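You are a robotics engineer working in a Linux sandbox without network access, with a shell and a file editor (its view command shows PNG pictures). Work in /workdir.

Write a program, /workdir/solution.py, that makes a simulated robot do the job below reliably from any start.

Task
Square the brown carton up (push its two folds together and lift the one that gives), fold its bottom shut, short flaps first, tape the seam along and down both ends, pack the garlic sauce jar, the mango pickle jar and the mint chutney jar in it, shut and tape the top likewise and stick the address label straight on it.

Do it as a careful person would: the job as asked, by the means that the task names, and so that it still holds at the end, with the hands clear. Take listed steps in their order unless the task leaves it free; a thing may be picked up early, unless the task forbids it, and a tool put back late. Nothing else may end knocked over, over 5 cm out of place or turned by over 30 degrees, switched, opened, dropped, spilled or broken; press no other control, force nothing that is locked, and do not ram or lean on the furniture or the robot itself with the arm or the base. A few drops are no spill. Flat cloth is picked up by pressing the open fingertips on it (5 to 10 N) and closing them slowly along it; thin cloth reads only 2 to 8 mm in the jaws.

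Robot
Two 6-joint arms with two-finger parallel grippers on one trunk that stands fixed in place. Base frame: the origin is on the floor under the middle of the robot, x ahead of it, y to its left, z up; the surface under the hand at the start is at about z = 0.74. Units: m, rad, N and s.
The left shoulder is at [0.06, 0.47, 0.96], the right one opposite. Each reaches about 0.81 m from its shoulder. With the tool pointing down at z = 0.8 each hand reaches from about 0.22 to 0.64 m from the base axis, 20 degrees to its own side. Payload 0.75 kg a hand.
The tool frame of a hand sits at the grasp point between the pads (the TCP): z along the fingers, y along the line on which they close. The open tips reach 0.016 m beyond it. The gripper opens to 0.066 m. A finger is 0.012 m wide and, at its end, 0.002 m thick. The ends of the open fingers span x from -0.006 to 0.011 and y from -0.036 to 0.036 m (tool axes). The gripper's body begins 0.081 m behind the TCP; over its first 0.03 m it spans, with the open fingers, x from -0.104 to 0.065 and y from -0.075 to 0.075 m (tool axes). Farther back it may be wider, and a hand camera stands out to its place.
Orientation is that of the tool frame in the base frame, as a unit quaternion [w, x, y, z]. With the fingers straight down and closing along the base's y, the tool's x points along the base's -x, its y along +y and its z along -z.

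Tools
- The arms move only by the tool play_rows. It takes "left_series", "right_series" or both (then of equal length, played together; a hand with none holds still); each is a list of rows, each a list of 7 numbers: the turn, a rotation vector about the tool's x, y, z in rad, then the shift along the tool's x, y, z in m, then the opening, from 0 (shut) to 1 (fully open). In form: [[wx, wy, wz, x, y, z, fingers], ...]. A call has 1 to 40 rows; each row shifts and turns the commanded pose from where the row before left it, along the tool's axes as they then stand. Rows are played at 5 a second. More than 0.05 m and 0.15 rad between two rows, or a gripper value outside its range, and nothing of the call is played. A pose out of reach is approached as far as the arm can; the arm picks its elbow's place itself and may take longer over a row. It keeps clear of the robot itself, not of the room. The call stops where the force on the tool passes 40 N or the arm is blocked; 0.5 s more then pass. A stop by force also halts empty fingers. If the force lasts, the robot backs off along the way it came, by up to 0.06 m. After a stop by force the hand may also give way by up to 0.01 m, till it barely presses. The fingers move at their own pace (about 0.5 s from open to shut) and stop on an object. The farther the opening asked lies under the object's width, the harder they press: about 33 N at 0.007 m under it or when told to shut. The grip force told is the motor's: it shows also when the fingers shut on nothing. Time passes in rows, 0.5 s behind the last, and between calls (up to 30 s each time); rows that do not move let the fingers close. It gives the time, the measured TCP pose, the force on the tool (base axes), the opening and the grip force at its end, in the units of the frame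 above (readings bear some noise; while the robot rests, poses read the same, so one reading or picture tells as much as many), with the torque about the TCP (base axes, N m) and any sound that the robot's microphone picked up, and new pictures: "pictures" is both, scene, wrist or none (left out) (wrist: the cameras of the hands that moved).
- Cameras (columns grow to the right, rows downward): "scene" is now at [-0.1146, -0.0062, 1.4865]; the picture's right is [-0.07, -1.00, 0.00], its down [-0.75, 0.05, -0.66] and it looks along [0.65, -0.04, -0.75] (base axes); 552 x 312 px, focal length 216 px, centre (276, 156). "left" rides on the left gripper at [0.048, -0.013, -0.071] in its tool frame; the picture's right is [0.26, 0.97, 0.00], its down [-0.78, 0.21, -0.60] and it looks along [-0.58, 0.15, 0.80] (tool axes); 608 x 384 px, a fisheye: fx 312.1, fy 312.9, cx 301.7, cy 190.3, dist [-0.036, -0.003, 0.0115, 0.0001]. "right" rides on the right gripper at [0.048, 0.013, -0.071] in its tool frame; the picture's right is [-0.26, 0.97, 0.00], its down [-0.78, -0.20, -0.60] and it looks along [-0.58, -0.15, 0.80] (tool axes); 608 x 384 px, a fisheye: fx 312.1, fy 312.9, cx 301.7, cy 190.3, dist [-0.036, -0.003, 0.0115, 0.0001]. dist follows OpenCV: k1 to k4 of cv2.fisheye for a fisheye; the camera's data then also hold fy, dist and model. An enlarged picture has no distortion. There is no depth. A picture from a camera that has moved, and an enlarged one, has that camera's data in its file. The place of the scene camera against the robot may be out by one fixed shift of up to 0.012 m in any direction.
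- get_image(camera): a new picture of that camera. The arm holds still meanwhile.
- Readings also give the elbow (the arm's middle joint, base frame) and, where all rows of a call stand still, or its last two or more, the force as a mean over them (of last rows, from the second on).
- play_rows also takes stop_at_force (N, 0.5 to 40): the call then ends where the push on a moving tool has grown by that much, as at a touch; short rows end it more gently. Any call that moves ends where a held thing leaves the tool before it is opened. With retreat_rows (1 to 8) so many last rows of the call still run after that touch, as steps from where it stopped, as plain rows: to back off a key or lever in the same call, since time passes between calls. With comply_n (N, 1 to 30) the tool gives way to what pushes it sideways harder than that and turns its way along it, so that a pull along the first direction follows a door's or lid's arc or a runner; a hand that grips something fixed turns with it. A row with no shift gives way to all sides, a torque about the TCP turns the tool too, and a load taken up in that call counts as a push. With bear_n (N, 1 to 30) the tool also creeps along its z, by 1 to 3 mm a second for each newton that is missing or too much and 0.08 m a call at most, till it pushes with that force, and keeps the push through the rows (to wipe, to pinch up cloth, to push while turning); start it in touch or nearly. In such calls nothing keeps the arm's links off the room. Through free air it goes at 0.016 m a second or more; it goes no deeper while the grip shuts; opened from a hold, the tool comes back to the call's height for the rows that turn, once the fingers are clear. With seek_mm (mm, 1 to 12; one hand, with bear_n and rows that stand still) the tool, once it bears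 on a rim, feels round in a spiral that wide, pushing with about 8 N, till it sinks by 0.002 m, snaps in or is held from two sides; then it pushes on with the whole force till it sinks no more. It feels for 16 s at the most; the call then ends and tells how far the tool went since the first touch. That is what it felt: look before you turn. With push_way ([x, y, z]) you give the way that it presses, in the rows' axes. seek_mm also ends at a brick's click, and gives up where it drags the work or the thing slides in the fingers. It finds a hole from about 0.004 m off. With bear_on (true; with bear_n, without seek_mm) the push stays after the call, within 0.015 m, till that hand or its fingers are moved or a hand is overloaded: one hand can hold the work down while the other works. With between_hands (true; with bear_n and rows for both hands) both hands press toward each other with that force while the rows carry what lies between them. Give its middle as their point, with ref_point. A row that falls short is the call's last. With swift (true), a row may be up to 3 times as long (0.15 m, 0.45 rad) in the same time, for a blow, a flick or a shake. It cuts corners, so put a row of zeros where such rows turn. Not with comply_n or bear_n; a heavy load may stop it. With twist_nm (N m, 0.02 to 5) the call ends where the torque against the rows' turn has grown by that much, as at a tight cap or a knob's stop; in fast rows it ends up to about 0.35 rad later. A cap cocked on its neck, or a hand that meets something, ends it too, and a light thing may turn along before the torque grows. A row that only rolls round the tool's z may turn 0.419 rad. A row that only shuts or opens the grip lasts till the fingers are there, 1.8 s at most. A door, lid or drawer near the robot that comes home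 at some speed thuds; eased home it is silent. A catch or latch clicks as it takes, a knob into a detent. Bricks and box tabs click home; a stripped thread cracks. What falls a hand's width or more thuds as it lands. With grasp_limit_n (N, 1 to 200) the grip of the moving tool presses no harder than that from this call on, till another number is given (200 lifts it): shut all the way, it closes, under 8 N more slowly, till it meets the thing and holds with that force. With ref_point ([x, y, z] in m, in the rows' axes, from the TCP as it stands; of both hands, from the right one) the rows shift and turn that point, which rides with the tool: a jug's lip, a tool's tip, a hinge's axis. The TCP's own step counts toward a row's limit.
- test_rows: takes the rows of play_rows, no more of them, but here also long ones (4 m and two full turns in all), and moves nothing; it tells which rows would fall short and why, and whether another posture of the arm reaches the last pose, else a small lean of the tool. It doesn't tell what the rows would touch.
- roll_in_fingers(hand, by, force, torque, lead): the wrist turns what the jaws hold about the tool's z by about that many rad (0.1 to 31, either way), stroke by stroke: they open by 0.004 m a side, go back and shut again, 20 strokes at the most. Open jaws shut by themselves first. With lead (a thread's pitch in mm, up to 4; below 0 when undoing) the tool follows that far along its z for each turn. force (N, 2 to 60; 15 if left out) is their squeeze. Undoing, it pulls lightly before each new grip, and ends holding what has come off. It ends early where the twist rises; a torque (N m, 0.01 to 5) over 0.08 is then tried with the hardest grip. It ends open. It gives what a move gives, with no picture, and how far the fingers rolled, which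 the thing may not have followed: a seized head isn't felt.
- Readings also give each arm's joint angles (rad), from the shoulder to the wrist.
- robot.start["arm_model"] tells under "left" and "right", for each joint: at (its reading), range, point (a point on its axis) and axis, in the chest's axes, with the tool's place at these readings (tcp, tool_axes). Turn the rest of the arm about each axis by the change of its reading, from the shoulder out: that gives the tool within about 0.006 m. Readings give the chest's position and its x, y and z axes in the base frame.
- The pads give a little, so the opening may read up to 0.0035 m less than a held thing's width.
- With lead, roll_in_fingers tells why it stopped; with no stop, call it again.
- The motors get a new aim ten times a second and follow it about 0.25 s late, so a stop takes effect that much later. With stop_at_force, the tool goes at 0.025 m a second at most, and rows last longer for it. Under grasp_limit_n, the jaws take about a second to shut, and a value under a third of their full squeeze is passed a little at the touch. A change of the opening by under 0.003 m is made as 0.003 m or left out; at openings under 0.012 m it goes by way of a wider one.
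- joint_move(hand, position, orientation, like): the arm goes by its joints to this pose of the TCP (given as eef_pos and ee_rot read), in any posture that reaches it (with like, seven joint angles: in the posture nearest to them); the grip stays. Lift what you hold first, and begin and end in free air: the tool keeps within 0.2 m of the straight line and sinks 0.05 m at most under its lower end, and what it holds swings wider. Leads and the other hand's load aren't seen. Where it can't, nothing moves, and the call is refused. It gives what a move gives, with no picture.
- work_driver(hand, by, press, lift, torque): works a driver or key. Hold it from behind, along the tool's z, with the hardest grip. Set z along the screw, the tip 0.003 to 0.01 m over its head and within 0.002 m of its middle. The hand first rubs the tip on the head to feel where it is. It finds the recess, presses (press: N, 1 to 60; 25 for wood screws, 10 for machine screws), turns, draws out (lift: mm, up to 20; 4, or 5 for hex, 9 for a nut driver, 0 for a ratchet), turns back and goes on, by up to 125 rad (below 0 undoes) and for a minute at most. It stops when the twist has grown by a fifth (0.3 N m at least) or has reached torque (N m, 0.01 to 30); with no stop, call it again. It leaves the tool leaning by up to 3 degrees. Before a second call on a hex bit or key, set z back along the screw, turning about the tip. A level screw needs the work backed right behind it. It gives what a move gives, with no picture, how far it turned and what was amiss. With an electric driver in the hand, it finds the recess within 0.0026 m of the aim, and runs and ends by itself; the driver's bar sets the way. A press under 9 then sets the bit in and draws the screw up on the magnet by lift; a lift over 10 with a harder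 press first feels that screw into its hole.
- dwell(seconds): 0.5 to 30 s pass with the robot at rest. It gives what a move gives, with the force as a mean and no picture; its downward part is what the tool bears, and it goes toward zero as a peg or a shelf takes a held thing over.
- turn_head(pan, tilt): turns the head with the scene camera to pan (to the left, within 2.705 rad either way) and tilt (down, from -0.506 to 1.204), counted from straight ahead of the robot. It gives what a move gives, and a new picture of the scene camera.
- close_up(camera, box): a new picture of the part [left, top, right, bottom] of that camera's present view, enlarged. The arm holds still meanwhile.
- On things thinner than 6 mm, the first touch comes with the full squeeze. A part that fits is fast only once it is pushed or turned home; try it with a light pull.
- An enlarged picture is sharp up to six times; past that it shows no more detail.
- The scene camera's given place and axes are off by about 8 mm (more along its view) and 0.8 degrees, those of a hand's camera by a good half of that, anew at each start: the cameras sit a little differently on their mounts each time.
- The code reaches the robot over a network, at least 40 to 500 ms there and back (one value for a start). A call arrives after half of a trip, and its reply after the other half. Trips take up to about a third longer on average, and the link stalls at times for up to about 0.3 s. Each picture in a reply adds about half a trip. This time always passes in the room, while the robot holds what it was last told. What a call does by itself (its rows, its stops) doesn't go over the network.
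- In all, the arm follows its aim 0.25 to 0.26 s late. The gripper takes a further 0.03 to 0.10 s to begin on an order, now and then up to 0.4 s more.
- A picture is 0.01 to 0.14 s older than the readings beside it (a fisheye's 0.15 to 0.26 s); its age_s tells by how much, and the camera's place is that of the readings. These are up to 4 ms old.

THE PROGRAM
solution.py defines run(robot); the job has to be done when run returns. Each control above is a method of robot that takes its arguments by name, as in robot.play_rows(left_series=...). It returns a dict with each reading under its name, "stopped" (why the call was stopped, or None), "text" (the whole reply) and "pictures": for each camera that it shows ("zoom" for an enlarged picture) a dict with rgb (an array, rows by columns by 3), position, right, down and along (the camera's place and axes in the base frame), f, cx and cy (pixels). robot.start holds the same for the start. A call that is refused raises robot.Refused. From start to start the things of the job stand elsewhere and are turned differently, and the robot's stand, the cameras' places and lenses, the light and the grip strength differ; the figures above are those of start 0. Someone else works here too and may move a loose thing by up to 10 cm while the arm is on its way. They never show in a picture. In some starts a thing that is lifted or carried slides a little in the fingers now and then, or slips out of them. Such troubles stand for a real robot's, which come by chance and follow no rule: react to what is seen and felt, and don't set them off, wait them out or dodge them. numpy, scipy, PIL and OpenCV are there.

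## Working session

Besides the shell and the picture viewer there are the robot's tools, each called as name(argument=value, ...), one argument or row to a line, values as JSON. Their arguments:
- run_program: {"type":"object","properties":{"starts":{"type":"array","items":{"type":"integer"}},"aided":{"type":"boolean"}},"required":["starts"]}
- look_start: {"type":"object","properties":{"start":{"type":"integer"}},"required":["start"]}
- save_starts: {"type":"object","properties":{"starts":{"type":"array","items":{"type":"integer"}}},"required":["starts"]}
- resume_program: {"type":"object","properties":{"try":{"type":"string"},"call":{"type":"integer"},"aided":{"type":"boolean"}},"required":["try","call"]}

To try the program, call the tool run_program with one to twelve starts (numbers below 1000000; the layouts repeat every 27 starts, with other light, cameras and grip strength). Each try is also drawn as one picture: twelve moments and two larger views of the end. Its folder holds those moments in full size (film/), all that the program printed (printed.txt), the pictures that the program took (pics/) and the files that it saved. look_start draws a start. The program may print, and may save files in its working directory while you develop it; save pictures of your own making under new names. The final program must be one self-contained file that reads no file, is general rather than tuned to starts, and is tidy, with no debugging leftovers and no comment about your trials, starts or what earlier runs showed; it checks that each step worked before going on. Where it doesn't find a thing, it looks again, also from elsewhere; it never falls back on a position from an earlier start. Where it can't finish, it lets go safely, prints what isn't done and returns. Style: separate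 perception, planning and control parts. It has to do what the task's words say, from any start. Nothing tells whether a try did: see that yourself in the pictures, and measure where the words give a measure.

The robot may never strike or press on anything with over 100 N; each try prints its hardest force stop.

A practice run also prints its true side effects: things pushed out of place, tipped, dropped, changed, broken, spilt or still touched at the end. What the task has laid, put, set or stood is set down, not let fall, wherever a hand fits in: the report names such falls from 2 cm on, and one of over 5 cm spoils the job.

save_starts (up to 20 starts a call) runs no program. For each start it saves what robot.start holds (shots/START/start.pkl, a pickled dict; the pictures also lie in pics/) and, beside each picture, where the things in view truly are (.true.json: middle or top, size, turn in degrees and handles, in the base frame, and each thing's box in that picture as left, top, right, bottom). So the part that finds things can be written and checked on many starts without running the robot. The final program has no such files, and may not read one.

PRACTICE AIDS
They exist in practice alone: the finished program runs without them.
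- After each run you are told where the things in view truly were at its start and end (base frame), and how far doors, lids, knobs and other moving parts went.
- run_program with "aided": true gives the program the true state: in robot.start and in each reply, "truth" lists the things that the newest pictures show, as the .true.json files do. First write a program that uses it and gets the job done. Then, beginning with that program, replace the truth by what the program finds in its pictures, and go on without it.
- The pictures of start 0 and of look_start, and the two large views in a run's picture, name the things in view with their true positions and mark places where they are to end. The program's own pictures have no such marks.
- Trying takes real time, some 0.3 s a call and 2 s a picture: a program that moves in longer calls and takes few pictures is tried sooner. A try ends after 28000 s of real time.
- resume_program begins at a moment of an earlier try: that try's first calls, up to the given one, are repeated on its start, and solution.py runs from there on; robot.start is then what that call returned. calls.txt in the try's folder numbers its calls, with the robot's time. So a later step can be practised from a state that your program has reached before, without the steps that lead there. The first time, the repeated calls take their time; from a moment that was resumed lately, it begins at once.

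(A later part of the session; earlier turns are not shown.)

```bash
cd /workdir && cat wrap.py && cat tmp/h4.py && cat tmp/s1.py
```

```text
"""Development wrapper round build/sol.py: logs, saves states (st/CALL.pkl), resumes (cfg.json), records replies for replay."""
import sys,json,pickle,time,os,traceback,functools
sys.path.insert(0,os.environ.get('SOL','/workdir/build'))
import sol
from sol import *
np.set_printoptions(precision=4,suppress=True,linewidth=190)
class G:robot=None;job=None;step=0;depth=0;out=None;save=True
def log(*a):
    r=G.robot;line='%4d %5.0f '%(r.n,r.t)+'  '*G.depth+' '.join(map(str,a))
    if G.out is None:G.out=open('log.txt','a')
    G.out.write(line+'\n');G.out.flush()
class Proxy:
    def __init__(s,robot,n=0):
        s.r=robot;s.start=robot.start;s.Refused=robot.Refused;s.n=n;s.t=0;s.truth={};s.now=[];s.note(robot.start);s.rec=None
        if G.save:s.rec=open('replies.pkl','wb');s.record('start',{},robot.start)
    def record(s,name,kw,r):
        if s.rec:pickle.dump((s.n,name,kw,r if isinstance(r,str) else {**r,'pictures':{k:{a:b for a,b in v.items() if a!='rgb'} for k,v in (r.get('pictures') or {}).items()}}),s.rec);s.rec.flush()
    def note(s,r):
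        s.t=r.get('time_s',s.t)
        if r.get('truth'):s.now=r['truth'];s.truth.update({t['name']:t for t in s.now})
    def __getattr__(s,name):
        def call(**kw):
            if s.t>getattr(G,'limit',1e9):raise Stop
            s.n+=1
            try:r=getattr(s.r,name)(**kw)
            except s.Refused as e:log('REFUSED',name,str(e)[:200]);s.record(name,kw,str(e));raise
            s.note(r);s.record(name,kw,r)
            if r.get('stopped'):log('STOPPED',r['stopped'][:200])
            h=[x for x in re.findall(r'heard: (.*)',r.get('text','')) if x!='rip']
            if h:log('heard',*h)
            return r
        return call
class Pk(pickle.Pickler):
    def persistent_id(s,o):
        if isinstance(o,Proxy):return 'robot'
        if isinstance(o,np.ndarray) and o.size>50000:return ('a',o.shape)
class Gone:pass
class Un(pickle.Unpickler):
    def find_class(s,m,n):
        try:return super().find_class(m,n)
        except AttributeError:return Gone
    def persistent_load(s,p):return G.robot if p=='robot' else np.zeros(p[1],np.uint8)
def save():
    if G.save:
        os.makedirs('st',exist_ok=True)
        with open('st/%d.pkl'%G.robot.n,'wb') as f:Pk(f).dump((G.job,G.step,G.robot.n,G.robot.truth))
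def true_carton(truth):
    L={t['name'][13:]:t for t in truth if t['name'].startswith('brown carton') and 'inside' not in t['name']}
    sq=[t['now'] if n!='back wall' else 180-t['now'] for n,t in L.items() if n in('left wall','right wall','back wall')]
    if not sq:return None
    th=np.radians(sq[0]);e=np.array([np.cos(th),-np.sin(th),0])*0.07
    mid={'':np.array([0,0.0018,0])-e,'front':np.array([0,0.0018,0])-e,'back':e-[0,0.0018,0],'left':np.array([-0.1068,0,0]),'right':np.array([0.1068,0,0])}
    M=[];P=[]
    for n,t in L.items():
        w=n.split()
        if not w or w[1]=='wall':M.append(mid[w[0] if w else '']);P.append(t['centre'])
        else:M.append(mid[w[0]]+Z*0.0505*(1 if w[1]=='top' else -1));P.append(t['pivot'])
    M=np.array(M);P=np.array(P);U,S,V=np.linalg.svd((P-P.mean(0)).T@(M-M.mean(0)));R=U@np.diag([1,1,np.linalg.det(U@V)])@V
    return pose(P.mean(0)-R@M.mean(0),R),sq[0],{''.join(w[0] for w in n.split()[:2]):round(t['now']) for n,t in L.items() if 'flap' in n and abs(t['now'])>1}
def mm(v):return '('+' '.join('%.0f'%(x*1e3) for x in v)+')'
def desc(c):return '%s y%.1f sq%.0f %s up%s lo%s'%(mm(c.middle()),c.yaw(),c.square,'stands' if c.stands() else 'lies',[int(round(a)) for a in c.upper],[int(round(a)) for a in c.lower])
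def truth_line():
    t=true_carton(G.robot.now)
    return '' if t is None else '| TRUE %s y%.1f z%s sq%.0f %s'%(mm(t[0][:3,3]),yaw_of(t[0][:3,0]),t[0][:3,2].round(2),t[1],' '.join('%s%d'%kv for kv in sorted(t[2].items())))
def thing(name):
    t=[t for t in G.robot.now if t['name']==name]
    return '| TRUE %s y%.1f tilt%g'%(mm(t[0]['centre']),t[0]['yaw'],t[0]['tilt']) if t else ''
def short(a):
    if isinstance(a,Way):return '%s:%s:%.2f'%(a.hand[0],re.sub(r'np\.\w+|\s','',str(a.note))[:40] if not isinstance(a.note,(np.ndarray,Tube)) else '',a.merit)
    if isinstance(a,Carton):return desc(a)
    if isinstance(a,Station):return [k for k,v in vars(sol).items() if v is a][0]
    if isinstance(a,np.ndarray):return mm(a[:3,3]) if a.shape==(4,4) else mm(a) if a.shape==(3,) else '.'
    if isinstance(a,(list,tuple)):return '['+' '.join(short(x) for x in a[:4])+']'
    if isinstance(a,(float,np.floating)):return '%.4g'%a
    return str(a) if isinstance(a,(str,int,bool,np.bool_,type(None))) else '.'
def watch(cls,name,after=None,enter=False,saves=False):
    if not hasattr(cls,name):return
    f=getattr(cls,name)
    @functools.wraps(f)
    def g(s,*a,**k):
        if enter:log('>',name,*map(short,a));G.depth+=1
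        t0=time.process_time()
        try:r=f(s,*a,**k)
        finally:G.depth-=enter
        dt=time.process_time()-t0
        if after:
            x=after(s,r,*a,**k)
            if x is not None:log(name,x,'[%.0fs]'%dt if dt>3 else '')
        if saves:save()
        return r
    setattr(cls,name,g)
for n in 'bring carry fold_shorts hook_longs fold_longs take_jar stand_jar take_gun lay_gun peel_label recover give_up start move_gun_aside withdraw'.split():watch(Job,n,enter=True)
watch(Table,'find_carton',lambda s,r,*a,**k:desc(s.carton)+' '+truth_line(),saves=True)
watch(Table,'carton_is_still',lambda s,r:None if r else 'NO '+truth_line())
watch(Table,'find_jar',lambda s,r,name,hand=None:'%s %s %s moved %.1f %s'%(name,hand,mm(s.jars[name]),r*1e3,thing(name)))
watch(Table,'find_gun',lambda s,r,hand=None:'%s %s y%.1f moved %.1f %s'%(hand,mm(s.gun[:3,3]),yaw_of(s.gun[:3,0]),r*1e3,thing('red tape gun')))
watch(Table,'find_label',lambda s,r,hand=None:'%s %s y%.1f moved %.1f %s'%(hand,mm(s.label[:3,3]),yaw_of(s.label[:3,0]),r*1e3,thing('address label')))
watch(Table,'confirm_label',lambda s,r,place:'%s y%.1f %s'%(mm(place[:3,3]),yaw_of(place[:3,0]),thing('address label')))
watch(Station,'place',lambda s,r,*a:short(r))
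watch(Calibration,'add',lambda s,r,name,*a:None if r else name+' not found')
watch(Job,'look_round',lambda s,r:'zero L%s R%s looks %d'%(*(np.degrees(s.arms.arm[h].zero).round(1) for h in HANDS),len(s.eyes.calibration.looks)))
watch(Job,'touch_folds',lambda s,r,tube,sq:'slack %s right z %.1f miss %.1f'%(mm(tube.slack),(s.arms.spot('right',tube.TIPS['right'])[2]-TABLE)*1e3,s.arms.miss('right')[2]*1e3))
watch(Job,'lift_fold',lambda s,r,*a:'%s below %.4f'%(r,s.below_fold))
def beta(r):return np.degrees(np.arctan2(r[0,2],-r[2,2]))
def true_grip(arms,near):
    T=arms.pose('right');TG=true_gun(G.robot.now,T@np.linalg.inv(near));return None if TG is None else np.linalg.inv(TG)@T
def gdesc(g):return 'none' if g is None else '%s beta %.1f roller-in-hand %s'%(mm(g[:3,3]),beta(g),mm(apply(np.linalg.inv(g),ROLLER)))
def roller_line(ro):
    G.robot.now=ro.arms.reading.get('truth',[]);TG=true_gun(G.robot.now,ro.arms.pose('right')@np.linalg.inv(ro.grip));tc=true_carton(G.robot.now)
    s='felt (%.0f 0 %.0f) gap %.4f'%(ro.deeper*1e3,ro.aside*1e3,ro.arms.gap('right'))
    if TG is None or tc is None:return s
    R=tc[0][:3,:3]*np.sign(np.diag(tc[0][:3,:3].T@ro.lid.T[:3,:3]));p=R.T@(apply(TG,ROLLER)-tc[0][:3,3])-HALF[2]*Z
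    return s+' TRUE roller %s axis %s carton %s y%.1f'%(mm(p),(R.T@TG[:3,2]).round(2),mm(tc[0][:3,3]),yaw_of(R[:,0]))
watch(Table,'find_grip',lambda s,r,g:gdesc(r)+' | TRUE '+gdesc(true_grip(s.eyes.arms,r)))
watch(Roller,'push',lambda s,r,key,feel,times=1,shift=(0,0):'roll (%.0f %.0f) x%g rips %d %s %s n%d'%(key[0]*1e3,key[1]*1e3,times,r,roller_line(s),mm(shift),s.arms.heard.count('rip')))
watch(Job,'lay_strip',lambda s,r:r,enter=True)
watch(Table,'seam_is_taped',lambda s,r:'find_tape %s'%r)
watch(Table,'jar_stands',lambda s,r,foot,hand:"%s %s %s"%(r,mm(foot),min((thing(n) for n in LIDS if thing(n)),key=lambda t:np.abs(np.array(re.findall(r"-?\d+",t)[:2],float)-foot[:2]*1e3).sum(),default="")))
watch(Arms,'grasp',lambda s,r,hand,name,*a,**k:'%s %s gap %.4f miss %s'%(hand,name,s.gap(hand),mm(s.miss(hand))))
watch(Arms,'settle',lambda s,r,hand,*a,**k:None if r or (np.linalg.norm(s.miss(hand))<0.003 and 'along' not in k) else '%s FAILED miss %s'%(hand,mm(s.miss(hand))))
class Stop(BaseException):pass
_attempt=Job.attempt
def attempt(s,name,step,*a,**k):
    i=G.order=getattr(G,'order',-1)+1
    if i<G.step:return True
    if i>=G.until:raise Stop
    G.step=i;log('==',name);save();ok=_attempt(s,name,step,*a,**k);G.times.append('%d:%.0f'%(i,G.robot.t));return ok
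Job.attempt=attempt
def _print(*a):
    log('PRINT',*a);print('[%d]'%G.robot.n,*[str(x)[:110] for x in a]);G.most=getattr(G,'most',99)-1
    if G.most<0:raise Stop
sol.print=_print
def run(robot,cfg=None):
    cfg=cfg or json.load(open('/workdir/cfg.json'));G.until=cfg.get('until',99);G.times=[];G.robot=Proxy(robot);print(time.strftime('%H:%M:%S'),end=' ')
    p=robot.start.get('pictures',{}).get('zoom')
    G.most=cfg.get('troubles',5);G.limit=cfg.get('limit',1500)
    if 'resumes' in cfg:
        for c in cfg['resumes']:
            d,n=c['at'];d='/workdir/runs/'+d
            with open(d+'/replies.pkl','rb') as f:
                while True:
                    rec=pickle.load(f)
                    if rec[0]==n:break
            if abs(float([l for l in open(d+'/calls.txt') if l.split()[0]==str(n)][0].split()[1])-robot.start['time_s'])<0.06 and (p is None or np.allclose(np.r_[rec[3]['pictures']['zoom']['along'],rec[3]['pictures']['zoom']['f']],np.r_[p['along'],p['f']])):cfg={**c,'resume':'%s/st/%d.pkl'%(d,n)};G.until=cfg.get('until',99);break
        else:raise SystemError('no state')
    if cfg.get('hook'):exec(open(cfg['hook']).read(),globals())
    try:
        if cfg.get('resume'):
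            G.job,G.step,G.robot.n,G.robot.truth=Un(open(cfg['resume'],'rb')).load();G.step=cfg.get('step',G.step)
            if cfg.get('first'):exec(cfg['first'],{**globals(),'job':G.job})
        else:G.job=Job(G.robot)
        G.job.run()
    except Stop:
        log('stop')
        if G.order==G.until:G.step=G.until;save()
    except Exception:log('CRASH',traceback.format_exc());print('CRASH',traceback.format_exc()[-400:])
    print('steps',*G.times,'cpu %.0f'%time.process_time(),time.strftime('%H:%M:%S'))

def step_log(cls,name,line):
    """log a line after each call of an Arms method"""
    watch(cls,name,lambda s,r,*a,**k:line(s))
def lidline(arms):
    Ti=np.linalg.inv(Lid(G.job.table.carton).T);G.robot.now=arms.reading.get('truth',[])
    return ' '.join('%s e%s F%s g%.0f'%(h[0],mm(Ti[:3,:3]@arms.miss(h)),np.round(arms.reading[h+'_wrist_force']).astype(int),arms.gap(h)*1e3) for h in HANDS)+re.sub(r'z\[.*?\]','',truth_line())
def true_gun(truth,near):
    """The gun's true pose, from its truth record and a pose near it."""
    t=[t for t in truth if t['name']=='red tape gun']
    if not t:return None
    t=t[0];box=CORNERS*np.array(t['size'])/2
    from scipy.optimize import least_squares
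    def at(x):return pose(x[:3],near[:3,:3]@rot_exp(x[3:]))
    def res(x):
        T=at(x);z=apply(T,box)[:,2]
        return np.r_[(x[:3]-t['centre'])/3e-4,(apply(T,[-0.0935,-0.0172,0])-t['handles'][0])/3e-4,(np.array([z.min(),z.max()])-t['foot_top_z'])/3e-4,(np.degrees(np.arccos(min(T[2,2],1)))-t['tilt'])/.3,((yaw_of(T[:3,0])-t['yaw']+180)%360-180)*np.hypot(*T[:2,0])/.3]
    s=least_squares(res,np.r_[t['centre'],0,0,0]);return at(s.x)
watch(Arms,'swing',lambda s,r,**k:None if max(np.abs(s.joints(h)-s.arm[h].aim).max() for h in HANDS)<0.25 else 'POSTURE OFF %s'%[(s.joints(h)-s.arm[h].aim).round(2) for h in HANDS])
watch(Arms,'_pass_straight_wrist',lambda s,r,*a:'hop')
def line(arms):
    Ti=np.linalg.inv(Lid(G.job.table.carton).T);G.robot.now=arms.reading.get('truth',[]);t=true_carton(G.robot.now)
    return ' '.join('%s%s g%.0f'%(h[0],mm(Ti[:3,:3]@arms.miss(h)),arms.gap(h)*1e3) for h in HANDS)+(' | %s y%.1f z%s sq%.0f %s'%(mm(Ti[:3,:3]@(t[0][:3,3]-G.job.table.carton.middle())),yaw_of(t[0][:3,0]),t[0][:3,2].round(2),t[1],' '.join('%s%d'%kv for kv in sorted(t[2].items()))) if t else '')
def traced(name):
    f=getattr(Job,name)
    def g(s,*a,**k):
        G.lid=getattr(G,'lid',0)+1
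        try:return f(s,*a,**k)
        finally:G.lid-=1
    setattr(Job,name,g)
for n in ('hook_longs','fold_longs'):traced(n)
watch(Arms,'trace',lambda s,r,*a,**k:line(s) if getattr(G,'lid',0) else None)
import sys,re,glob,numpy as np
for d in sorted(glob.glob('/workdir/runs/%03d_*'%int(sys.argv[1]))):
    print('==',d.split('start')[1]);cur=None
    def flush():
        global cur
        if cur is None:return
        lat=[r[3] for r in cur['r'] if r[3] is not None]
        s=''
        last=None
        for key,x,rips,l,gap in cur['r']:
            part='U' if key[0]==121 else 'T' if key[1]==14 else 'D'
            if part!=last:s+=' '+part+':'
            last=part;s+=(str(rips) if x==1 else 'abcde'[min(rips,4)])
        g=[r[4] for r in cur['r']]
        print(' ',cur['n'],cur['g'],'lat',(min(lat),max(lat)) if lat else '', 'gap %.1f-%.1f'%(cur['g0']*1e3,max(g+[0])*1e3),s,cur['e']);cur=None
    g0=0
    for l in open(d+'/log.txt'):
        m=re.search(r'grasp right tape gun gap ([\d.]+)',l)
        if m:g0=float(m[1])
        if '> lay_strip' in l:flush();cur=dict(n=l.split()[0],g='',r=[],e='',g0=g0)
        if cur is None:continue
        m=re.search(r'find_grip .*?beta ([\d.]+).*TRUE .*?beta ([\d.]+)',l)
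        if m:cur['g']='b %s/%s'%(m[1],m[2])
        m=re.search(r'roll \((\S+) (\S+)\) x(\S+) rips (\d+) .*gap ([\d.]+)(?: TRUE roller \(\S+ (\S+))?',l)
        if m:cur['r'].append(((int(m[1]),int(m[2])),float(m[3]),int(m[4]),int(m[6]) if m[6] and m[2]=='14' else None,float(m[5])))
        m=re.search(r'PRINT Trouble.*: (.*)',l)
        if m:cur['e']+=' !'+m[1][:30];flush();continue
        m=re.search(r'find_tape (.*)',l)
        if m:cur['e']+=' '+m[1].replace(' ','');flush()
    flush()
```

```bash
cd /workdir && echo '{"hook":"/workdir/tmp/h4.py","troubles":6,"limit":2000}' > cfg.json && cp -r src tmp/src_094 && cat solution.py
```

```text
import sys
sys.path.insert(0, '/workdir')
from wrap import run
```

run_program(
  starts=[272,278,286,290,294,297,300,301,304,306,309,314],
  aided=true,
)

```text
start 272: the program ran to its end; ended at 1953 s after 988 calls; force stops 0; side effects: none; picture: runs/094_start272/film.png
truly, at the start (base frame, m): garlic sauce jar middle [0.422, 0.124, 0.782], turned 80.0 degrees; brown carton inside top [0.453, -0.123, 0.813], turned -84.0 degrees; mango pickle jar middle [0.435, 0.202, 0.782], turned 80.0 degrees; mint chutney jar middle [0.449, 0.281, 0.782], turned 80.0 degrees; address label middle [0.618, 0.12, 0.815], turned -68.0 degrees; brown carton left bottom flap middle [0.412, -0.092, 0.748], turned to 0.0 degrees (shut 90.0, open 0.0); brown carton front bottom flap middle [0.412, -0.127, 0.742], turned to 0.0 degrees (shut 90.0, open 0.0); brown carton back bottom flap middle [0.426, -0.266, 0.751], turned to 0.0 degrees (shut 90.0, open 0.0); brown carton left wall middle [0.494, -0.083, 0.748], turned to 2.0 degrees (shut 90.0, open 0.0); brown carton back wall middle [0.512, -0.257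, 0.751], turned to 178.0 degrees (shut 90.0, open 0.0); preserves board middle [0.435, 0.202, 0.744], turned 80.0 degrees; brown carton left top flap middle [0.576, -0.075, 0.748], turned to 0.0 degrees (shut 90.0, open 0.0); brown carton front top flap middle [0.584, -0.11, 0.742], turned to 0.0 degrees (shut 90.0, open 0.0); brown carton back top flap middle [0.598, -0.249, 0.751], turned to 0.0 degrees (shut 90.0, open 0.0); label feeder middle [0.649, 0.132, 0.777], turned -68.0 degrees
truly, at the end (base frame, m): brown carton middle [0.433, -0.076, 0.792], turned -45.0 degrees; mint chutney jar middle [0.374, -0.066, 0.78], turned 179.0 degrees; address label middle [0.41, -0.105, 0.845], turned -133.0 degrees; striped tea towel middle [0.066, 0.63, 0.987], its own corners [[0.207, 0.637, 0.862], [-0.068, 0.643, 0.861], [-0.068, 0.621, 0.87], [0.206, 0.625, 0.869]], 6% lying open; brown carton back top flap middle [0.358, -0.153, 0.843], turned to 89.7 degrees (shut 90.0, open 0.0); brown carton back wall middle [0.333, -0.179, 0.792], turned to 90.4 degrees (shut 90.0, open 0.0); brown carton right top flap middle [0.433, -0.178, 0.839], turned to 89.8 degrees (shut 90.0, open 0.0); brown carton right wall middle [0.459, -0.203, 0.792], turned to 89.6 degrees (shut 90.0, open 0.0); brown carton front top flap middle [0.408, -0.101, 0.843], turned to 90.1 degrees (shut 90.0, open 0.0); brown carton left top flap middle [0.332, -0.077, 0.839], turned to 89.8 degrees (shut 90.0, open 0.0); red tape gun middle [0.529, -0.502, 0.769], turned 19.0 degrees; preserves board middle [0.436, 0.203, 0.744], turned 80.0 degrees
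truly, parts that move: brown carton left bottom flap turns from 90 (shut) to 0 (open) degrees: 0 at the start, 0 to 90 on the way, 89.7 at the end; brown carton front bottom flap turns from 90 (shut) to 0 (open) degrees: 0 at the start, -0.1 to 90.3 on the way, 90 at the end; brown carton back bottom flap turns from 90 (shut) to 0 (open) degrees: 0 at the start, -0.3 to 90.3 on the way, 90 at the end; brown carton left wall turns from 90 (shut) to 0 (open) degrees: 2 at the start, 2 to 135 on the way, 89.6 at the end; brown carton back wall turns from 90 (shut) to 0 (open) degrees: 178 at the start, 45 to 178 on the way, 90.4 at the end; brown carton left top flap turns from 90 (shut) to 0 (open) degrees: 0 at the start, 0 to 90 on the way, 89.8 at the end; brown carton front top flap turns from 90 (shut) to 0 (open) degrees: 0 at the start, -1.7 to 90.3 on the way, 90.1 at the end; brown carton back top flap turns from 90 (shut) to 0 (open) degrees: 0 at the start, -2.2 to 90.3 on the way, 89.7 at the end
12:22:20 [988] The carton is packed, taped and labelled.
steps 0:147 1:289 2:405 3:976 4:1035 5:1268 6:1380 7:1872 8:1952 cpu 75 13:25:27

start 278: the program ran to its end; ended at 1016 s after 532 calls; force stops 0; side effects: none; picture: runs/094_start278/film.png
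truly, at the start (base frame, m): brown carton middle [0.453, -0.021, 0.742], turned -78.0 degrees; garlic sauce jar middle [0.312, 0.176, 0.782], turned 76.0 degrees; brown carton inside top [0.409, -0.03, 0.813], turned -78.0 degrees; mango pickle jar middle [0.331, 0.254, 0.782], turned 76.0 degrees; mint chutney jar middle [0.35, 0.331, 0.782], turned 76.0 degrees; address label middle [0.515, 0.35, 0.815], turned -123.0 degrees; brown carton left bottom flap middle [0.365, -0.004, 0.748], turned to 0.0 degrees (shut 90.0, open 0.0); label feeder middle [0.542, 0.332, 0.777], turned -123.0 degrees; brown carton front bottom flap middle [0.368, -0.039, 0.742], turned to 0.0 degrees (shut 90.0, open 0.0); brown carton left wall middle [0.446, 0.013, 0.748], turned to 2.0 degrees (shut 90.0, open 0.0); brown carton left top flap middle [0.526, 0.03, 0.748], turned to 0.0 degrees (shut 90.0, open 0.0); brown carton back bottom flap middle [0.397, -0.176, 0.751], turned to 0.0 degrees (shut 90.0, open 0.0); brown carton front top flap middle [0.537, -0.003, 0.742], turned to 0.0 degrees (shut 90.0, open 0.0); preserves board middle [0.331, 0.254, 0.744], turned 76.0 degrees; brown carton back wall middle [0.482, -0.158, 0.751], turned to 178.0 degrees (shut 90.0, open 0.0); red napkin middle [0.578, 0.576, 0.755], its own corners [[0.609, 0.61, 0.741], [0.659, 0.56, 0.741], [0.622, 0.498, 0.741], [0.486, 0.652, 0.741]], 32% lying open
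truly, at the end (base frame, m): brown carton middle [0.331, -0.181, 0.861], turned -43.0 degrees; garlic sauce jar middle [0.312, 0.176, 0.782], turned 76.0 degrees; brown carton inside top [0.38, -0.129, 0.906], turned -43.0 degrees; mango pickle jar middle [0.331, 0.254, 0.782], turned 76.0 degrees; mint chutney jar middle [0.35, 0.331, 0.782], turned 76.0 degrees; address label middle [0.515, 0.35, 0.815], turned -123.0 degrees; brown carton front bottom flap middle [0.355, -0.155, 0.912], turned to 90.1 degrees (shut 90.0, open 0.0); brown carton right bottom flap middle [0.432, -0.177, 0.908], turned to 90.0 degrees (shut 90.0, open 0.0); brown carton right wall middle [0.458, -0.202, 0.861], turned to 89.6 degrees (shut 90.0, open 0.0); brown carton left bottom flap middle [0.328, -0.08, 0.908], turned to 90.0 degrees (shut 90.0, open 0.0); preserves board middle [0.331, 0.254, 0.744], turned 76.0 degrees; brown carton back bottom flap middle [0.405, -0.103, 0.912], turned to 90.3 degrees (shut 90.0, open 0.0); brown carton front top flap middle [0.331, -0.181, 0.775], turned to 0.7 degrees (shut 90.0, open 0.0); red tape gun middle [0.458, -0.343, 0.769], turned 5.0 degrees; brown carton left wall middle [0.302, -0.056, 0.861], turned to 89.6 degrees (shut 90.0, open 0.0); brown carton right top flap middle [0.458, -0.202, 0.779], turned to -0.0 degrees (shut 90.0, open 0.0)
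truly, parts that move: brown carton left bottom flap turns from 90 (shut) to 0 (open) degrees: 0 at the start, 0 to 90 on the way, 90 at the end; brown carton front bottom flap turns from 90 (shut) to 0 (open) degrees: 0 at the start, 0 to 90.3 on the way, 90.1 at the end; brown carton left wall turns from 90 (shut) to 0 (open) degrees: 2 at the start, 2 to 135 on the way, 89.6 at the end; brown carton left top flap turns from 90 (shut) to 0 (open) degrees: 0 at the start, 0 to 0 on the way, 0 at the end; brown carton back bottom flap turns from 90 (shut) to 0 (open) degrees: 0 at the start, -0.8 to 90.4 on the way, 90.3 at the end; brown carton front top flap turns from 90 (shut) to 0 (open) degrees: 0 at the start, -1.5 to 1.5 on the way, 0.7 at the end; brown carton back wall turns from 90 (shut) to 0 (open) degrees: 178 at the start, 45 to 178 on the way, 90.4 at the end; brown carton back top flap turns from 90 (shut) to 0 (open) degrees: 0 at the start, -1.9 to 2.4 on the way, 0 at the end
12:22:58 [450] Trouble in turning the carton over: a pose was out of reach
[467] Trouble in turning the carton over: a pose was out of reach
[487] Trouble in turning the carton over: a pose was out of reach
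[507] Trouble in turning the carton over: a pose was out of reach
[527] Trouble in turning the carton over: a pose was out of reach
[532] Not done: turning the carton over, packing the jars, folding the top shut, taping the top, sticking the label 
steps 0:153 1:232 2:338 3:872 4:1005 cpu 65 12:56:05

start 286: the program ran to its end; ended at 1589 s after 833 calls; force stops 0; side effects: none; picture: runs/094_start286/film.png
truly, at the start (base frame, m): brown carton middle [0.429, -0.054, 0.742], turned -112.0 degrees; garlic sauce jar middle [0.403, 0.251, 0.782], turned 137.0 degrees; brown carton inside top [0.387, -0.037, 0.813], turned -112.0 degrees; mango pickle jar middle [0.345, 0.305, 0.782], turned 137.0 degrees; mint chutney jar middle [0.286, 0.36, 0.782], turned 137.0 degrees; address label middle [0.527, 0.186, 0.815], turned -99.0 degrees; brown carton left bottom flap middle [0.366, 0.01, 0.748], turned to 0.0 degrees (shut 90.0, open 0.0); brown carton front bottom flap middle [0.349, -0.021, 0.742], turned to 0.0 degrees (shut 90.0, open 0.0); brown carton back bottom flap middle [0.295, -0.15, 0.751], turned to 0.0 degrees (shut 90.0, open 0.0); preserves board middle [0.345, 0.305, 0.744], turned 137.0 degrees; brown carton left wall middle [0.442, -0.021, 0.748], turned to 2.0 degrees (shut 90.0, open 0.0); red napkin middle [0.578, 0.476, 0.755], its own corners [[0.609, 0.51, 0.741], [0.659, 0.46, 0.741], [0.622, 0.398, 0.741], [0.486, 0.552, 0.741]], 32% lying open; brown carton back wall middle [0.375, -0.183, 0.751], turned to 178.0 degrees (shut 90.0, open 0.0); brown carton left top flap middle [0.518, -0.053, 0.748], turned to 0.0 degrees (shut 90.0, open 0.0); brown carton front top flap middle [0.508, -0.087, 0.742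], turned to 0.0 degrees (shut 90.0, open 0.0); label feeder middle [0.559, 0.181, 0.777], turned -99.0 degrees
truly, at the end (base frame, m): brown carton middle [0.428, -0.087, 0.792], turned -46.0 degrees; mint chutney jar middle [0.366, -0.072, 0.78], turned -16.0 degrees; address label middle [0.405, -0.115, 0.845], turned -135.0 degrees; brown carton back top flap middle [0.351, -0.162, 0.843], turned to 89.8 degrees (shut 90.0, open 0.0); preserves board middle [0.345, 0.305, 0.744], turned 137.0 degrees; brown carton back wall middle [0.325, -0.187, 0.792], turned to 90.1 degrees (shut 90.0, open 0.0); brown carton right top flap middle [0.426, -0.188, 0.839], turned to 89.9 degrees (shut 90.0, open 0.0); red tape gun middle [0.443, -0.388, 0.769], turned 2.0 degrees; striped tea towel middle [-0.034, 0.68, 0.987], its own corners [[0.107, 0.687, 0.862], [-0.168, 0.693, 0.861], [-0.168, 0.671, 0.87], [0.106, 0.675, 0.869]], 6% lying open; brown carton right wall middle [0.451, -0.214, 0.792], turned to 89.9 degrees (shut 90.0, open 0.0); brown carton front top flap middle [0.402, -0.112, 0.843], turned to 90.3 degrees (shut 90.0, open 0.0); brown carton left top flap middle [0.327, -0.086, 0.839], turned to 89.9 degrees (shut 90.0, open 0.0)
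truly, parts that move: brown carton left bottom flap turns from 90 (shut) to 0 (open) degrees: 0 at the start, 0 to 90 on the way, 89.7 at the end; brown carton front bottom flap turns from 90 (shut) to 0 (open) degrees: 0 at the start, 0 to 90.3 on the way, 90 at the end; brown carton back bottom flap turns from 90 (shut) to 0 (open) degrees: 0 at the start, 0 to 90.3 on the way, 90 at the end; brown carton left wall turns from 90 (shut) to 0 (open) degrees: 2 at the start, 2 to 135 on the way, 89.9 at the end; brown carton back wall turns from 90 (shut) to 0 (open) degrees: 178 at the start, 45 to 178 on the way, 90.1 at the end; brown carton left top flap turns from 90 (shut) to 0 (open) degrees: 0 at the start, 0 to 90 on the way, 89.9 at the end; brown carton front top flap turns from 90 (shut) to 0 (open) degrees: 0 at the start, -0.4 to 90.3 on the way, 90.3 at the end; brown carton back top flap turns from 90 (shut) to 0 (open) degrees: 0 at the start, -2 to 90.3 on the way, 89.8 at the end
12:21:45 [833] The carton is packed, taped and labelled.
steps 0:138 1:257 2:364 3:853 4:903 5:1125 6:1239 7:1524 8:1589 cpu 76 13:16:14

start 290: the program ran to its end; ended at 1443 s after 702 calls; force stops 0; side effects: none; picture: runs/094_start290/film.png
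truly, at the start (base frame, m): garlic sauce jar middle [0.422, 0.145, 0.782], turned 77.0 degrees; brown carton inside top [0.476, -0.066, 0.813], turned -127.0 degrees; mango pickle jar middle [0.44, 0.223, 0.782], turned 77.0 degrees; mint chutney jar middle [0.457, 0.301, 0.782], turned 77.0 degrees; address label middle [0.601, 0.229, 0.815], turned -62.0 degrees; brown carton back bottom flap middle [0.359, -0.153, 0.751], turned to 0.0 degrees (shut 90.0, open 0.0); brown carton front bottom flap middle [0.442, -0.041, 0.742], turned to 0.0 degrees (shut 90.0, open 0.0); brown carton left bottom flap middle [0.466, -0.015, 0.748], turned to 0.0 degrees (shut 90.0, open 0.0); brown carton back wall middle [0.428, -0.205, 0.751], turned to 178.0 degrees (shut 90.0, open 0.0); brown carton left wall middle [0.532, -0.064, 0.748], turned to 2.0 degrees (shut 90.0, open 0.0); preserves board middle [0.44, 0.223, 0.744], turned 77.0 degrees; brown carton back top flap middle [0.497, -0.256, 0.751], turned to 0.0 degrees (shut 90.0, open 0.0); brown carton front top flap middle [0.581, -0.144, 0.742], turned to 0.0 degrees (shut 90.0, open 0.0); brown carton left top flap middle [0.598, -0.114, 0.748], turned to 0.0 degrees (shut 90.0, open 0.0)
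truly, at the end (base frame, m): brown carton middle [0.426, -0.078, 0.792], turned -43.0 degrees; brown carton inside top [0.376, -0.13, 0.748], turned -43.0 degrees; mint chutney jar middle [0.365, -0.071, 0.78], turned 77.0 degrees; address label middle [0.406, -0.105, 0.845], turned -133.0 degrees; striped tea towel middle [0.016, 0.68, 0.987], its own corners [[0.157, 0.687, 0.862], [-0.118, 0.693, 0.861], [-0.118, 0.671, 0.87], [0.155, 0.675, 0.869]], 6% lying open; brown carton back top flap middle [0.352, -0.157, 0.843], turned to 89.9 degrees (shut 90.0, open 0.0); brown carton back wall middle [0.328, -0.183, 0.792], turned to 90.5 degrees (shut 90.0, open 0.0); brown carton right top flap middle [0.428, -0.179, 0.839], turned to 89.9 degrees (shut 90.0, open 0.0); red tape gun middle [0.464, -0.444, 0.769], turned -17.0 degrees; brown carton right wall middle [0.454, -0.204, 0.792], turned to 89.5 degrees (shut 90.0, open 0.0); brown carton left top flap middle [0.325, -0.081, 0.839], turned to 89.9 degrees (shut 90.0, open 0.0); brown carton front top flap middle [0.401, -0.104, 0.843], turned to 90.3 degrees (shut 90.0, open 0.0); preserves board middle [0.44, 0.222, 0.744], turned 77.0 degrees
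truly, parts that move: brown carton back bottom flap turns from 90 (shut) to 0 (open) degrees: 0 at the start, -0.4 to 90.3 on the way, 90 at the end; brown carton front bottom flap turns from 90 (shut) to 0 (open) degrees: 0 at the start, 0 to 90.3 on the way, 90 at the end; brown carton left bottom flap turns from 90 (shut) to 0 (open) degrees: 0 at the start, 0 to 93.4 on the way, 89.7 at the end; brown carton back wall turns from 90 (shut) to 0 (open) degrees: 178 at the start, 45 to 178 on the way, 90.5 at the end; brown carton left wall turns from 90 (shut) to 0 (open) degrees: 2 at the start, 2 to 135 on the way, 89.5 at the end; brown carton back top flap turns from 90 (shut) to 0 (open) degrees: 0 at the start, -1.4 to 90.3 on the way, 89.9 at the end; brown carton front top flap turns from 90 (shut) to 0 (open) degrees: 0 at the start, -2.1 to 90.3 on the way, 90.3 at the end; brown carton left top flap turns from 90 (shut) to 0 (open) degrees: 0 at the start, 0 to 90 on the way, 89.9 at the end
12:21:44 [702] The carton is packed, taped and labelled.
steps 0:152 1:260 2:382 3:745 4:800 5:1069 6:1191 7:1369 8:1442 cpu 61 13:08:40

start 294: the program ran to its end; ended at 1136 s after 615 calls; force stops 0; side effects: none; picture: runs/094_start294/film.png
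truly, at the start (base frame, m): brown carton middle [0.434, -0.082, 0.742], turned -69.0 degrees; garlic sauce jar middle [0.329, 0.315, 0.782], turned -98.0 degrees; brown carton inside top [0.392, -0.097, 0.813], turned -69.0 degrees; mango pickle jar middle [0.317, 0.236, 0.782], turned -98.0 degrees; mint chutney jar middle [0.306, 0.157, 0.782], turned -98.0 degrees; address label middle [0.534, 0.242, 0.815], turned -108.0 degrees; brown carton left bottom flap middle [0.344, -0.078, 0.748], turned to 0.0 degrees (shut 90.0, open 0.0); brown carton left wall middle [0.421, -0.049, 0.748], turned to 2.0 degrees (shut 90.0, open 0.0); brown carton front bottom flap middle [0.353, -0.112, 0.742], turned to 0.0 degrees (shut 90.0, open 0.0); brown carton left top flap middle [0.498, -0.02, 0.748], turned to 0.0 degrees (shut 90.0, open 0.0); brown carton front top flap middle [0.514, -0.051, 0.742], turned to 0.0 degrees (shut 90.0, open 0.0); brown carton back bottom flap middle [0.402, -0.243, 0.751], turned to 0.0 degrees (shut 90.0, open 0.0); brown carton back wall middle [0.483, -0.212, 0.751], turned to 178.0 degrees (shut 90.0, open 0.0); brown carton back top flap middle [0.564, -0.182, 0.751], turned to 0.0 degrees (shut 90.0, open 0.0); preserves board middle [0.317, 0.236, 0.744], turned -98.0 degrees; label feeder middle [0.565, 0.232, 0.777], turned -108.0 degrees
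truly, at the end (base frame, m): brown carton middle [0.429, -0.076, 0.792], turned -43.0 degrees; garlic sauce jar middle [0.372, -0.068, 0.78], turned -148.0 degrees; address label middle [0.402, -0.103, 0.845], turned -133.0 degrees; brown carton back top flap middle [0.355, -0.155, 0.843], turned to 89.9 degrees (shut 90.0, open 0.0); red tape gun middle [0.437, -0.408, 0.769], turned -14.0 degrees; brown carton back wall middle [0.33, -0.181, 0.792], turned to 90.3 degrees (shut 90.0, open 0.0); brown carton right top flap middle [0.431, -0.178, 0.839], turned to 89.8 degrees (shut 90.0, open 0.0); preserves board middle [0.318, 0.236, 0.744], turned -99.0 degrees; brown carton right wall middle [0.457, -0.202, 0.792], turned to 89.7 degrees (shut 90.0, open 0.0); brown carton left top flap middle [0.328, -0.08, 0.839], turned to 89.8 degrees (shut 90.0, open 0.0); brown carton front top flap middle [0.404, -0.102, 0.843], turned to 90.2 degrees (shut 90.0, open 0.0)
truly, parts that move: brown carton left bottom flap turns from 90 (shut) to 0 (open) degrees: 0 at the start, 0 to 102.6 on the way, 89.7 at the end; brown carton left wall turns from 90 (shut) to 0 (open) degrees: 2 at the start, 2 to 135 on the way, 89.7 at the end; brown carton front bottom flap turns from 90 (shut) to 0 (open) degrees: 0 at the start, 0 to 90.3 on the way, 90 at the end; brown carton left top flap turns from 90 (shut) to 0 (open) degrees: 0 at the start, 0 to 90 on the way, 89.8 at the end; brown carton front top flap turns from 90 (shut) to 0 (open) degrees: 0 at the start, -0.6 to 90.2 on the way, 90.2 at the end; brown carton back bottom flap turns from 90 (shut) to 0 (open) degrees: 0 at the start, -1.4 to 90.3 on the way, 90 at the end; brown carton back wall turns from 90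 (shut) to 0 (open) degrees: 178 at the start, 45 to 178 on the way, 90.3 at the end; brown carton back top flap turns from 90 (shut) to 0 (open) degrees: 0 at the start, -1.8 to 90.3 on the way, 89.9 at the end
12:21:45 [615] The carton is packed, taped and labelled.
steps 0:143 1:271 2:380 3:542 4:591 5:803 6:908 7:1069 8:1136 cpu 57 12:59:02

start 297: the program ran to its end; ended at 1955 s after 1036 calls; force stops 0; side effects: none; picture: runs/094_start297/film.png
truly, at the start (base frame, m): brown carton middle [0.442, -0.068, 0.742], turned -69.0 degrees; garlic sauce jar middle [0.42, 0.348, 0.782], turned -90.0 degrees; brown carton inside top [0.401, -0.085, 0.813], turned -69.0 degrees; mango pickle jar middle [0.42, 0.268, 0.782], turned -90.0 degrees; mint chutney jar middle [0.42, 0.188, 0.782], turned -90.0 degrees; address label middle [0.56, 0.224, 0.815], turned -101.0 degrees; brown carton left bottom flap middle [0.353, -0.066, 0.748], turned to 0.0 degrees (shut 90.0, open 0.0); brown carton front bottom flap middle [0.362, -0.1, 0.742], turned to 0.0 degrees (shut 90.0, open 0.0); brown carton left wall middle [0.429, -0.036, 0.748], turned to 2.0 degrees (shut 90.0, open 0.0); brown carton left top flap middle [0.506, -0.006, 0.748], turned to 0.0 degrees (shut 90.0, open 0.0); brown carton front top flap middle [0.523, -0.037, 0.742], turned to 0.0 degrees (shut 90.0, open 0.0); brown carton back bottom flap middle [0.413, -0.23, 0.751], turned to 0.0 degrees (shut 90.0, open 0.0); brown carton back wall middle [0.493, -0.199, 0.751], turned to 178.0 degrees (shut 90.0, open 0.0); brown carton back top flap middle [0.574, -0.167, 0.751], turned to 0.0 degrees (shut 90.0, open 0.0); preserves board middle [0.42, 0.268, 0.744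], turned -90.0 degrees; label feeder middle [0.592, 0.217, 0.777], turned -101.0 degrees
truly, at the end (base frame, m): brown carton middle [0.431, -0.079, 0.792], turned -44.0 degrees; garlic sauce jar middle [0.368, -0.068, 0.78], turned -2.0 degrees; address label middle [0.408, -0.105, 0.845], turned -133.0 degrees; striped tea towel middle [0.016, 0.63, 0.987], its own corners [[0.157, 0.637, 0.862], [-0.118, 0.643, 0.861], [-0.118, 0.621, 0.87], [0.156, 0.625, 0.869]], 6% lying open; brown carton back top flap middle [0.357, -0.157, 0.843], turned to 89.8 degrees (shut 90.0, open 0.0); brown carton back wall middle [0.332, -0.183, 0.792], turned to 90.5 degrees (shut 90.0, open 0.0); brown carton right top flap middle [0.433, -0.18, 0.839], turned to 89.8 degrees (shut 90.0, open 0.0); preserves board middle [0.42, 0.267, 0.744], turned -90.0 degrees; red tape gun middle [0.484, -0.483, 0.769], turned 17.0 degrees; brown carton right wall middle [0.458, -0.205, 0.792], turned to 89.5 degrees (shut 90.0, open 0.0); brown carton left top flap middle [0.33, -0.081, 0.839], turned to 89.8 degrees (shut 90.0, open 0.0); brown carton front top flap middle [0.406, -0.105, 0.843], turned to 90.2 degrees (shut 90.0, open 0.0)
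truly, parts that move: brown carton left bottom flap turns from 90 (shut) to 0 (open) degrees: 0 at the start, 0 to 90 on the way, 89.7 at the end; brown carton front bottom flap turns from 90 (shut) to 0 (open) degrees: 0 at the start, 0 to 90.3 on the way, 90 at the end; brown carton left wall turns from 90 (shut) to 0 (open) degrees: 2 at the start, 2 to 135 on the way, 89.5 at the end; brown carton left top flap turns from 90 (shut) to 0 (open) degrees: 0 at the start, 0 to 90 on the way, 89.8 at the end; brown carton front top flap turns from 90 (shut) to 0 (open) degrees: 0 at the start, -0.8 to 90.3 on the way, 90.2 at the end; brown carton back bottom flap turns from 90 (shut) to 0 (open) degrees: 0 at the start, -0.4 to 90.3 on the way, 90 at the end; brown carton back wall turns from 90 (shut) to 0 (open) degrees: 178 at the start, 45 to 178 on the way, 90.5 at the end; brown carton back top flap turns from 90 (shut) to 0 (open) degrees: 0 at the start, -1.1 to 90.3 on the way, 89.8 at the end
12:21:45 [337] Trouble in taping the bottom: the tape gun is not to be seen in the hand
[1036] The carton is packed, taped and labelled.
steps 0:142 1:200 2:307 3:1104 4:1152 5:1357 6:1461 7:1896 8:1955 cpu 69 13:30:01

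start 300: the program ran to its end; ended at 1241 s after 643 calls; force stops 0; side effects: none; picture: runs/094_start300/film.png
truly, at the start (base frame, m): brown carton middle [0.486, -0.062, 0.742], turned -97.0 degrees; garlic sauce jar middle [0.313, 0.416, 0.782], turned -81.0 degrees; brown carton inside top [0.442, -0.056, 0.813], turned -97.0 degrees; mango pickle jar middle [0.325, 0.337, 0.782], turned -81.0 degrees; mint chutney jar middle [0.337, 0.257, 0.782], turned -81.0 degrees; address label middle [0.492, 0.272, 0.815], turned -69.0 degrees; brown carton left bottom flap middle [0.409, -0.017, 0.748], turned to 0.0 degrees (shut 90.0, open 0.0); brown carton front bottom flap middle [0.401, -0.051, 0.742], turned to 0.0 degrees (shut 90.0, open 0.0); brown carton left wall middle [0.491, -0.027, 0.748], turned to 2.0 degrees (shut 90.0, open 0.0); brown carton back bottom flap middle [0.382, -0.19, 0.751], turned to 0.0 degrees (shut 90.0, open 0.0); brown carton back wall middle [0.468, -0.201, 0.751], turned to 178.0 degrees (shut 90.0, open 0.0); brown carton left top flap middle [0.573, -0.038, 0.748], turned to 0.0 degrees (shut 90.0, open 0.0); brown carton front top flap middle [0.572, -0.073, 0.742], turned to 0.0 degrees (shut 90.0, open 0.0); brown carton back top flap middle [0.554, -0.212, 0.751], turned to 0.0 degrees (shut 90.0, open 0.0); preserves board middle [0.325, 0.337, 0.744], turned -81.0 degrees; label feeder middle [0.523, 0.284, 0.777], turned -69.0 degrees
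truly, at the end (base frame, m): brown carton middle [0.432, -0.082, 0.792], turned -44.0 degrees; garlic sauce jar middle [0.373, -0.065, 0.78], turned 19.0 degrees; address label middle [0.405, -0.105, 0.845], turned -134.0 degrees; preserves board middle [0.324, 0.336, 0.744], turned -81.0 degrees; brown carton back top flap middle [0.357, -0.16, 0.843], turned to 90.0 degrees (shut 90.0, open 0.0); brown carton back wall middle [0.332, -0.185, 0.792], turned to 89.9 degrees (shut 90.0, open 0.0); red tape gun middle [0.443, -0.396, 0.769], turned -13.0 degrees; brown carton right top flap middle [0.433, -0.183, 0.839], turned to 89.9 degrees (shut 90.0, open 0.0); brown carton right wall middle [0.459, -0.208, 0.792], turned to 90.1 degrees (shut 90.0, open 0.0); brown carton left top flap middle [0.331, -0.085, 0.839], turned to 89.9 degrees (shut 90.0, open 0.0); brown carton front top flap middle [0.407, -0.108, 0.843], turned to 90.3 degrees (shut 90.0, open 0.0); label feeder middle [0.523, 0.284, 0.777], turned -69.0 degrees
truly, parts that move: brown carton left bottom flap turns from 90 (shut) to 0 (open) degrees: 0 at the start, 0 to 90 on the way, 89.7 at the end; brown carton front bottom flap turns from 90 (shut) to 0 (open) degrees: 0 at the start, 0 to 90.3 on the way, 90 at the end; brown carton left wall turns from 90 (shut) to 0 (open) degrees: 2 at the start, 2 to 135 on the way, 90.1 at the end; brown carton back bottom flap turns from 90 (shut) to 0 (open) degrees: 0 at the start, -0.3 to 90.3 on the way, 90 at the end; brown carton back wall turns from 90 (shut) to 0 (open) degrees: 178 at the start, 45 to 178 on the way, 89.9 at the end; brown carton left top flap turns from 90 (shut) to 0 (open) degrees: 0 at the start, 0 to 90 on the way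, 89.9 at the end; brown carton front top flap turns from 90 (shut) to 0 (open) degrees: 0 at the start, -1.3 to 90.3 on the way, 90.3 at the end; brown carton back top flap turns from 90 (shut) to 0 (open) degrees: 0 at the start, -2 to 90.3 on the way, 90 at the end
12:22:57 [546] Trouble in taping the top: the tape gun has slipped out of the right hand
[643] The carton is packed, taped and labelled.
steps 0:147 1:227 2:332 3:634 4:680 5:900 6:1006 7:1185 8:1241 cpu 61 13:01:28

start 301: the program ran to its end; ended at 1499 s after 784 calls; force stops 0; side effects: none; picture: runs/094_start301/film.png
truly, at the start (base frame, m): brown carton middle [0.438, -0.125, 0.742], turned -83.0 degrees; garlic sauce jar middle [0.33, 0.068, 0.782], turned 88.0 degrees; brown carton inside top [0.394, -0.13, 0.813], turned -83.0 degrees; mango pickle jar middle [0.332, 0.148, 0.782], turned 88.0 degrees; mint chutney jar middle [0.335, 0.228, 0.782], turned 88.0 degrees; address label middle [0.459, 0.218, 0.815], turned -82.0 degrees; brown carton left bottom flap middle [0.352, -0.099, 0.748], turned to 0.0 degrees (shut 90.0, open 0.0); brown carton front bottom flap middle [0.353, -0.135, 0.742], turned to 0.0 degrees (shut 90.0, open 0.0); brown carton left wall middle [0.434, -0.09, 0.748], turned to 2.0 degrees (shut 90.0, open 0.0); brown carton back bottom flap middle [0.369, -0.274, 0.751], turned to 0.0 degrees (shut 90.0, open 0.0); brown carton left top flap middle [0.516, -0.08, 0.748], turned to 0.0 degrees (shut 90.0, open 0.0); brown carton back wall middle [0.455, -0.263, 0.751], turned to 178.0 degrees (shut 90.0, open 0.0); brown carton front top flap middle [0.524, -0.114, 0.742], turned to 0.0 degrees (shut 90.0, open 0.0); brown carton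 back top flap middle [0.541, -0.253, 0.751], turned to 0.0 degrees (shut 90.0, open 0.0); preserves board middle [0.332, 0.148, 0.744], turned 88.0 degrees; label feeder middle [0.492, 0.223, 0.777], turned -82.0 degrees
truly, at the end (base frame, m): brown carton middle [0.435, -0.082, 0.792], turned -44.0 degrees; mint chutney jar middle [0.375, -0.065, 0.78], turned -37.0 degrees; address label middle [0.408, -0.109, 0.845], turned -134.0 degrees; red tape gun middle [0.423, -0.438, 0.769], turned -6.0 degrees; brown carton back top flap middle [0.36, -0.159, 0.843], turned to 89.8 degrees (shut 90.0, open 0.0); brown carton back wall middle [0.335, -0.185, 0.792], turned to 90.0 degrees (shut 90.0, open 0.0); brown carton right top flap middle [0.436, -0.183, 0.839], turned to 89.9 degrees (shut 90.0, open 0.0); striped tea towel middle [-0.034, 0.68, 0.987], its own corners [[0.107, 0.687, 0.862], [-0.168, 0.693, 0.861], [-0.168, 0.671, 0.87], [0.106, 0.675, 0.869]], 6% lying open; brown carton right wall middle [0.461, -0.208, 0.792], turned to 90.0 degrees (shut 90.0, open 0.0); brown carton left top flap middle [0.334, -0.084, 0.839], turned to 89.9 degrees (shut 90.0, open 0.0); brown carton front top flap middle [0.41, -0.107, 0.843], turned to 90.2 degrees (shut 90.0, open 0.0); label feeder middle [0.492, 0.223, 0.777], turned -82.0 degrees; preserves board middle [0.332, 0.148, 0.744], turned 88.0 degrees
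truly, parts that move: brown carton left bottom flap turns from 90 (shut) to 0 (open) degrees: 0 at the start, 0 to 103.3 on the way, 89.7 at the end; brown carton front bottom flap turns from 90 (shut) to 0 (open) degrees: 0 at the start, 0 to 90.3 on the way, 90 at the end; brown carton left wall turns from 90 (shut) to 0 (open) degrees: 2 at the start, 2 to 135 on the way, 90 at the end; brown carton back bottom flap turns from 90 (shut) to 0 (open) degrees: 0 at the start, -0.2 to 90.3 on the way, 90 at the end; brown carton left top flap turns from 90 (shut) to 0 (open) degrees: 0 at the start, 0 to 90 on the way, 89.9 at the end; brown carton back wall turns from 90 (shut) to 0 (open) degrees: 178 at the start, 45 to 178 on the way, 90 at the end; brown carton front top flap turns from 90 (shut) to 0 (open) degrees: 0 at the start, -1 to 90.3 on the way, 90.2 at the end; brown carton back top flap turns from 90 (shut) to 0 (open) degrees: 0 at the start, -1.6 to 90.3 on the way, 89.8 at the end
12:22:56 [784] The carton is packed, taped and labelled.
steps 0:134 1:212 2:322 3:796 4:846 5:1024 6:1136 7:1434 8:1499 cpu 66 13:12:31

start 304: the program ran to its end; ended at 1511 s after 797 calls; force stops 0; side effects: none; picture: runs/094_start304/film.png
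truly, at the start (base frame, m): garlic sauce jar middle [0.302, 0.353, 0.782], turned -56.0 degrees; brown carton inside top [0.421, 0.041, 0.813], turned -129.0 degrees; mango pickle jar middle [0.347, 0.287, 0.782], turned -56.0 degrees; mint chutney jar middle [0.392, 0.221, 0.782], turned -56.0 degrees; address label middle [0.526, 0.277, 0.815], turned -59.0 degrees; brown carton back bottom flap middle [0.3, -0.041, 0.751], turned to 0.0 degrees (shut 90.0, open 0.0); brown carton back wall middle [0.367, -0.096, 0.751], turned to 178.0 degrees (shut 90.0, open 0.0); brown carton right bottom flap middle [0.281, -0.071, 0.744], turned to -0.0 degrees (shut 90.0, open 0.0); brown carton front bottom flap middle [0.389, 0.067, 0.742], turned to 0.0 degrees (shut 90.0, open 0.0); brown carton back top flap middle [0.434, -0.151, 0.751], turned to 0.0 degrees (shut 90.0, open 0.0); brown carton left bottom flap middle [0.414, 0.092, 0.748], turned to 0.0 degrees (shut 90.0, open 0.0); brown carton left wall middle [0.478, 0.039, 0.748], turned to 2.0 degrees (shut 90.0, open 0.0); brown carton front top flap middle [0.523, -0.042, 0.742], turned to 0.0 degrees (shut 90.0, open 0.0); brown carton left top flap middle [0.542, -0.013, 0.748], turned to 0.0 degrees (shut 90.0, open 0.0); preserves board middle [0.347, 0.287, 0.744], turned -56.0 degrees; carton leaflet middle [0.716, -0.06, 0.873], turned -85.0 degrees
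truly, at the end (base frame, m): brown carton middle [0.439, -0.085, 0.792], turned -45.0 degrees; garlic sauce jar middle [0.377, -0.073, 0.78], turned -75.0 degrees; address label middle [0.411, -0.113, 0.845], turned -136.0 degrees; brown carton back top flap middle [0.363, -0.162, 0.843], turned to 89.7 degrees (shut 90.0, open 0.0); preserves board middle [0.348, 0.287, 0.744], turned -56.0 degrees; red tape gun middle [0.434, -0.364, 0.769], turned 5.0 degrees; brown carton back wall middle [0.337, -0.187, 0.792], turned to 90.4 degrees (shut 90.0, open 0.0); brown carton right top flap middle [0.438, -0.187, 0.839], turned to 89.9 degrees (shut 90.0, open 0.0); brown carton right wall middle [0.463, -0.212, 0.792], turned to 89.6 degrees (shut 90.0, open 0.0); brown carton front top flap middle [0.413, -0.11, 0.843], turned to 90.2 degrees (shut 90.0, open 0.0); brown carton left top flap middle [0.338, -0.085, 0.839], turned to 89.9 degrees (shut 90.0, open 0.0); label feeder middle [0.554, 0.294, 0.777], turned -59.0 degrees
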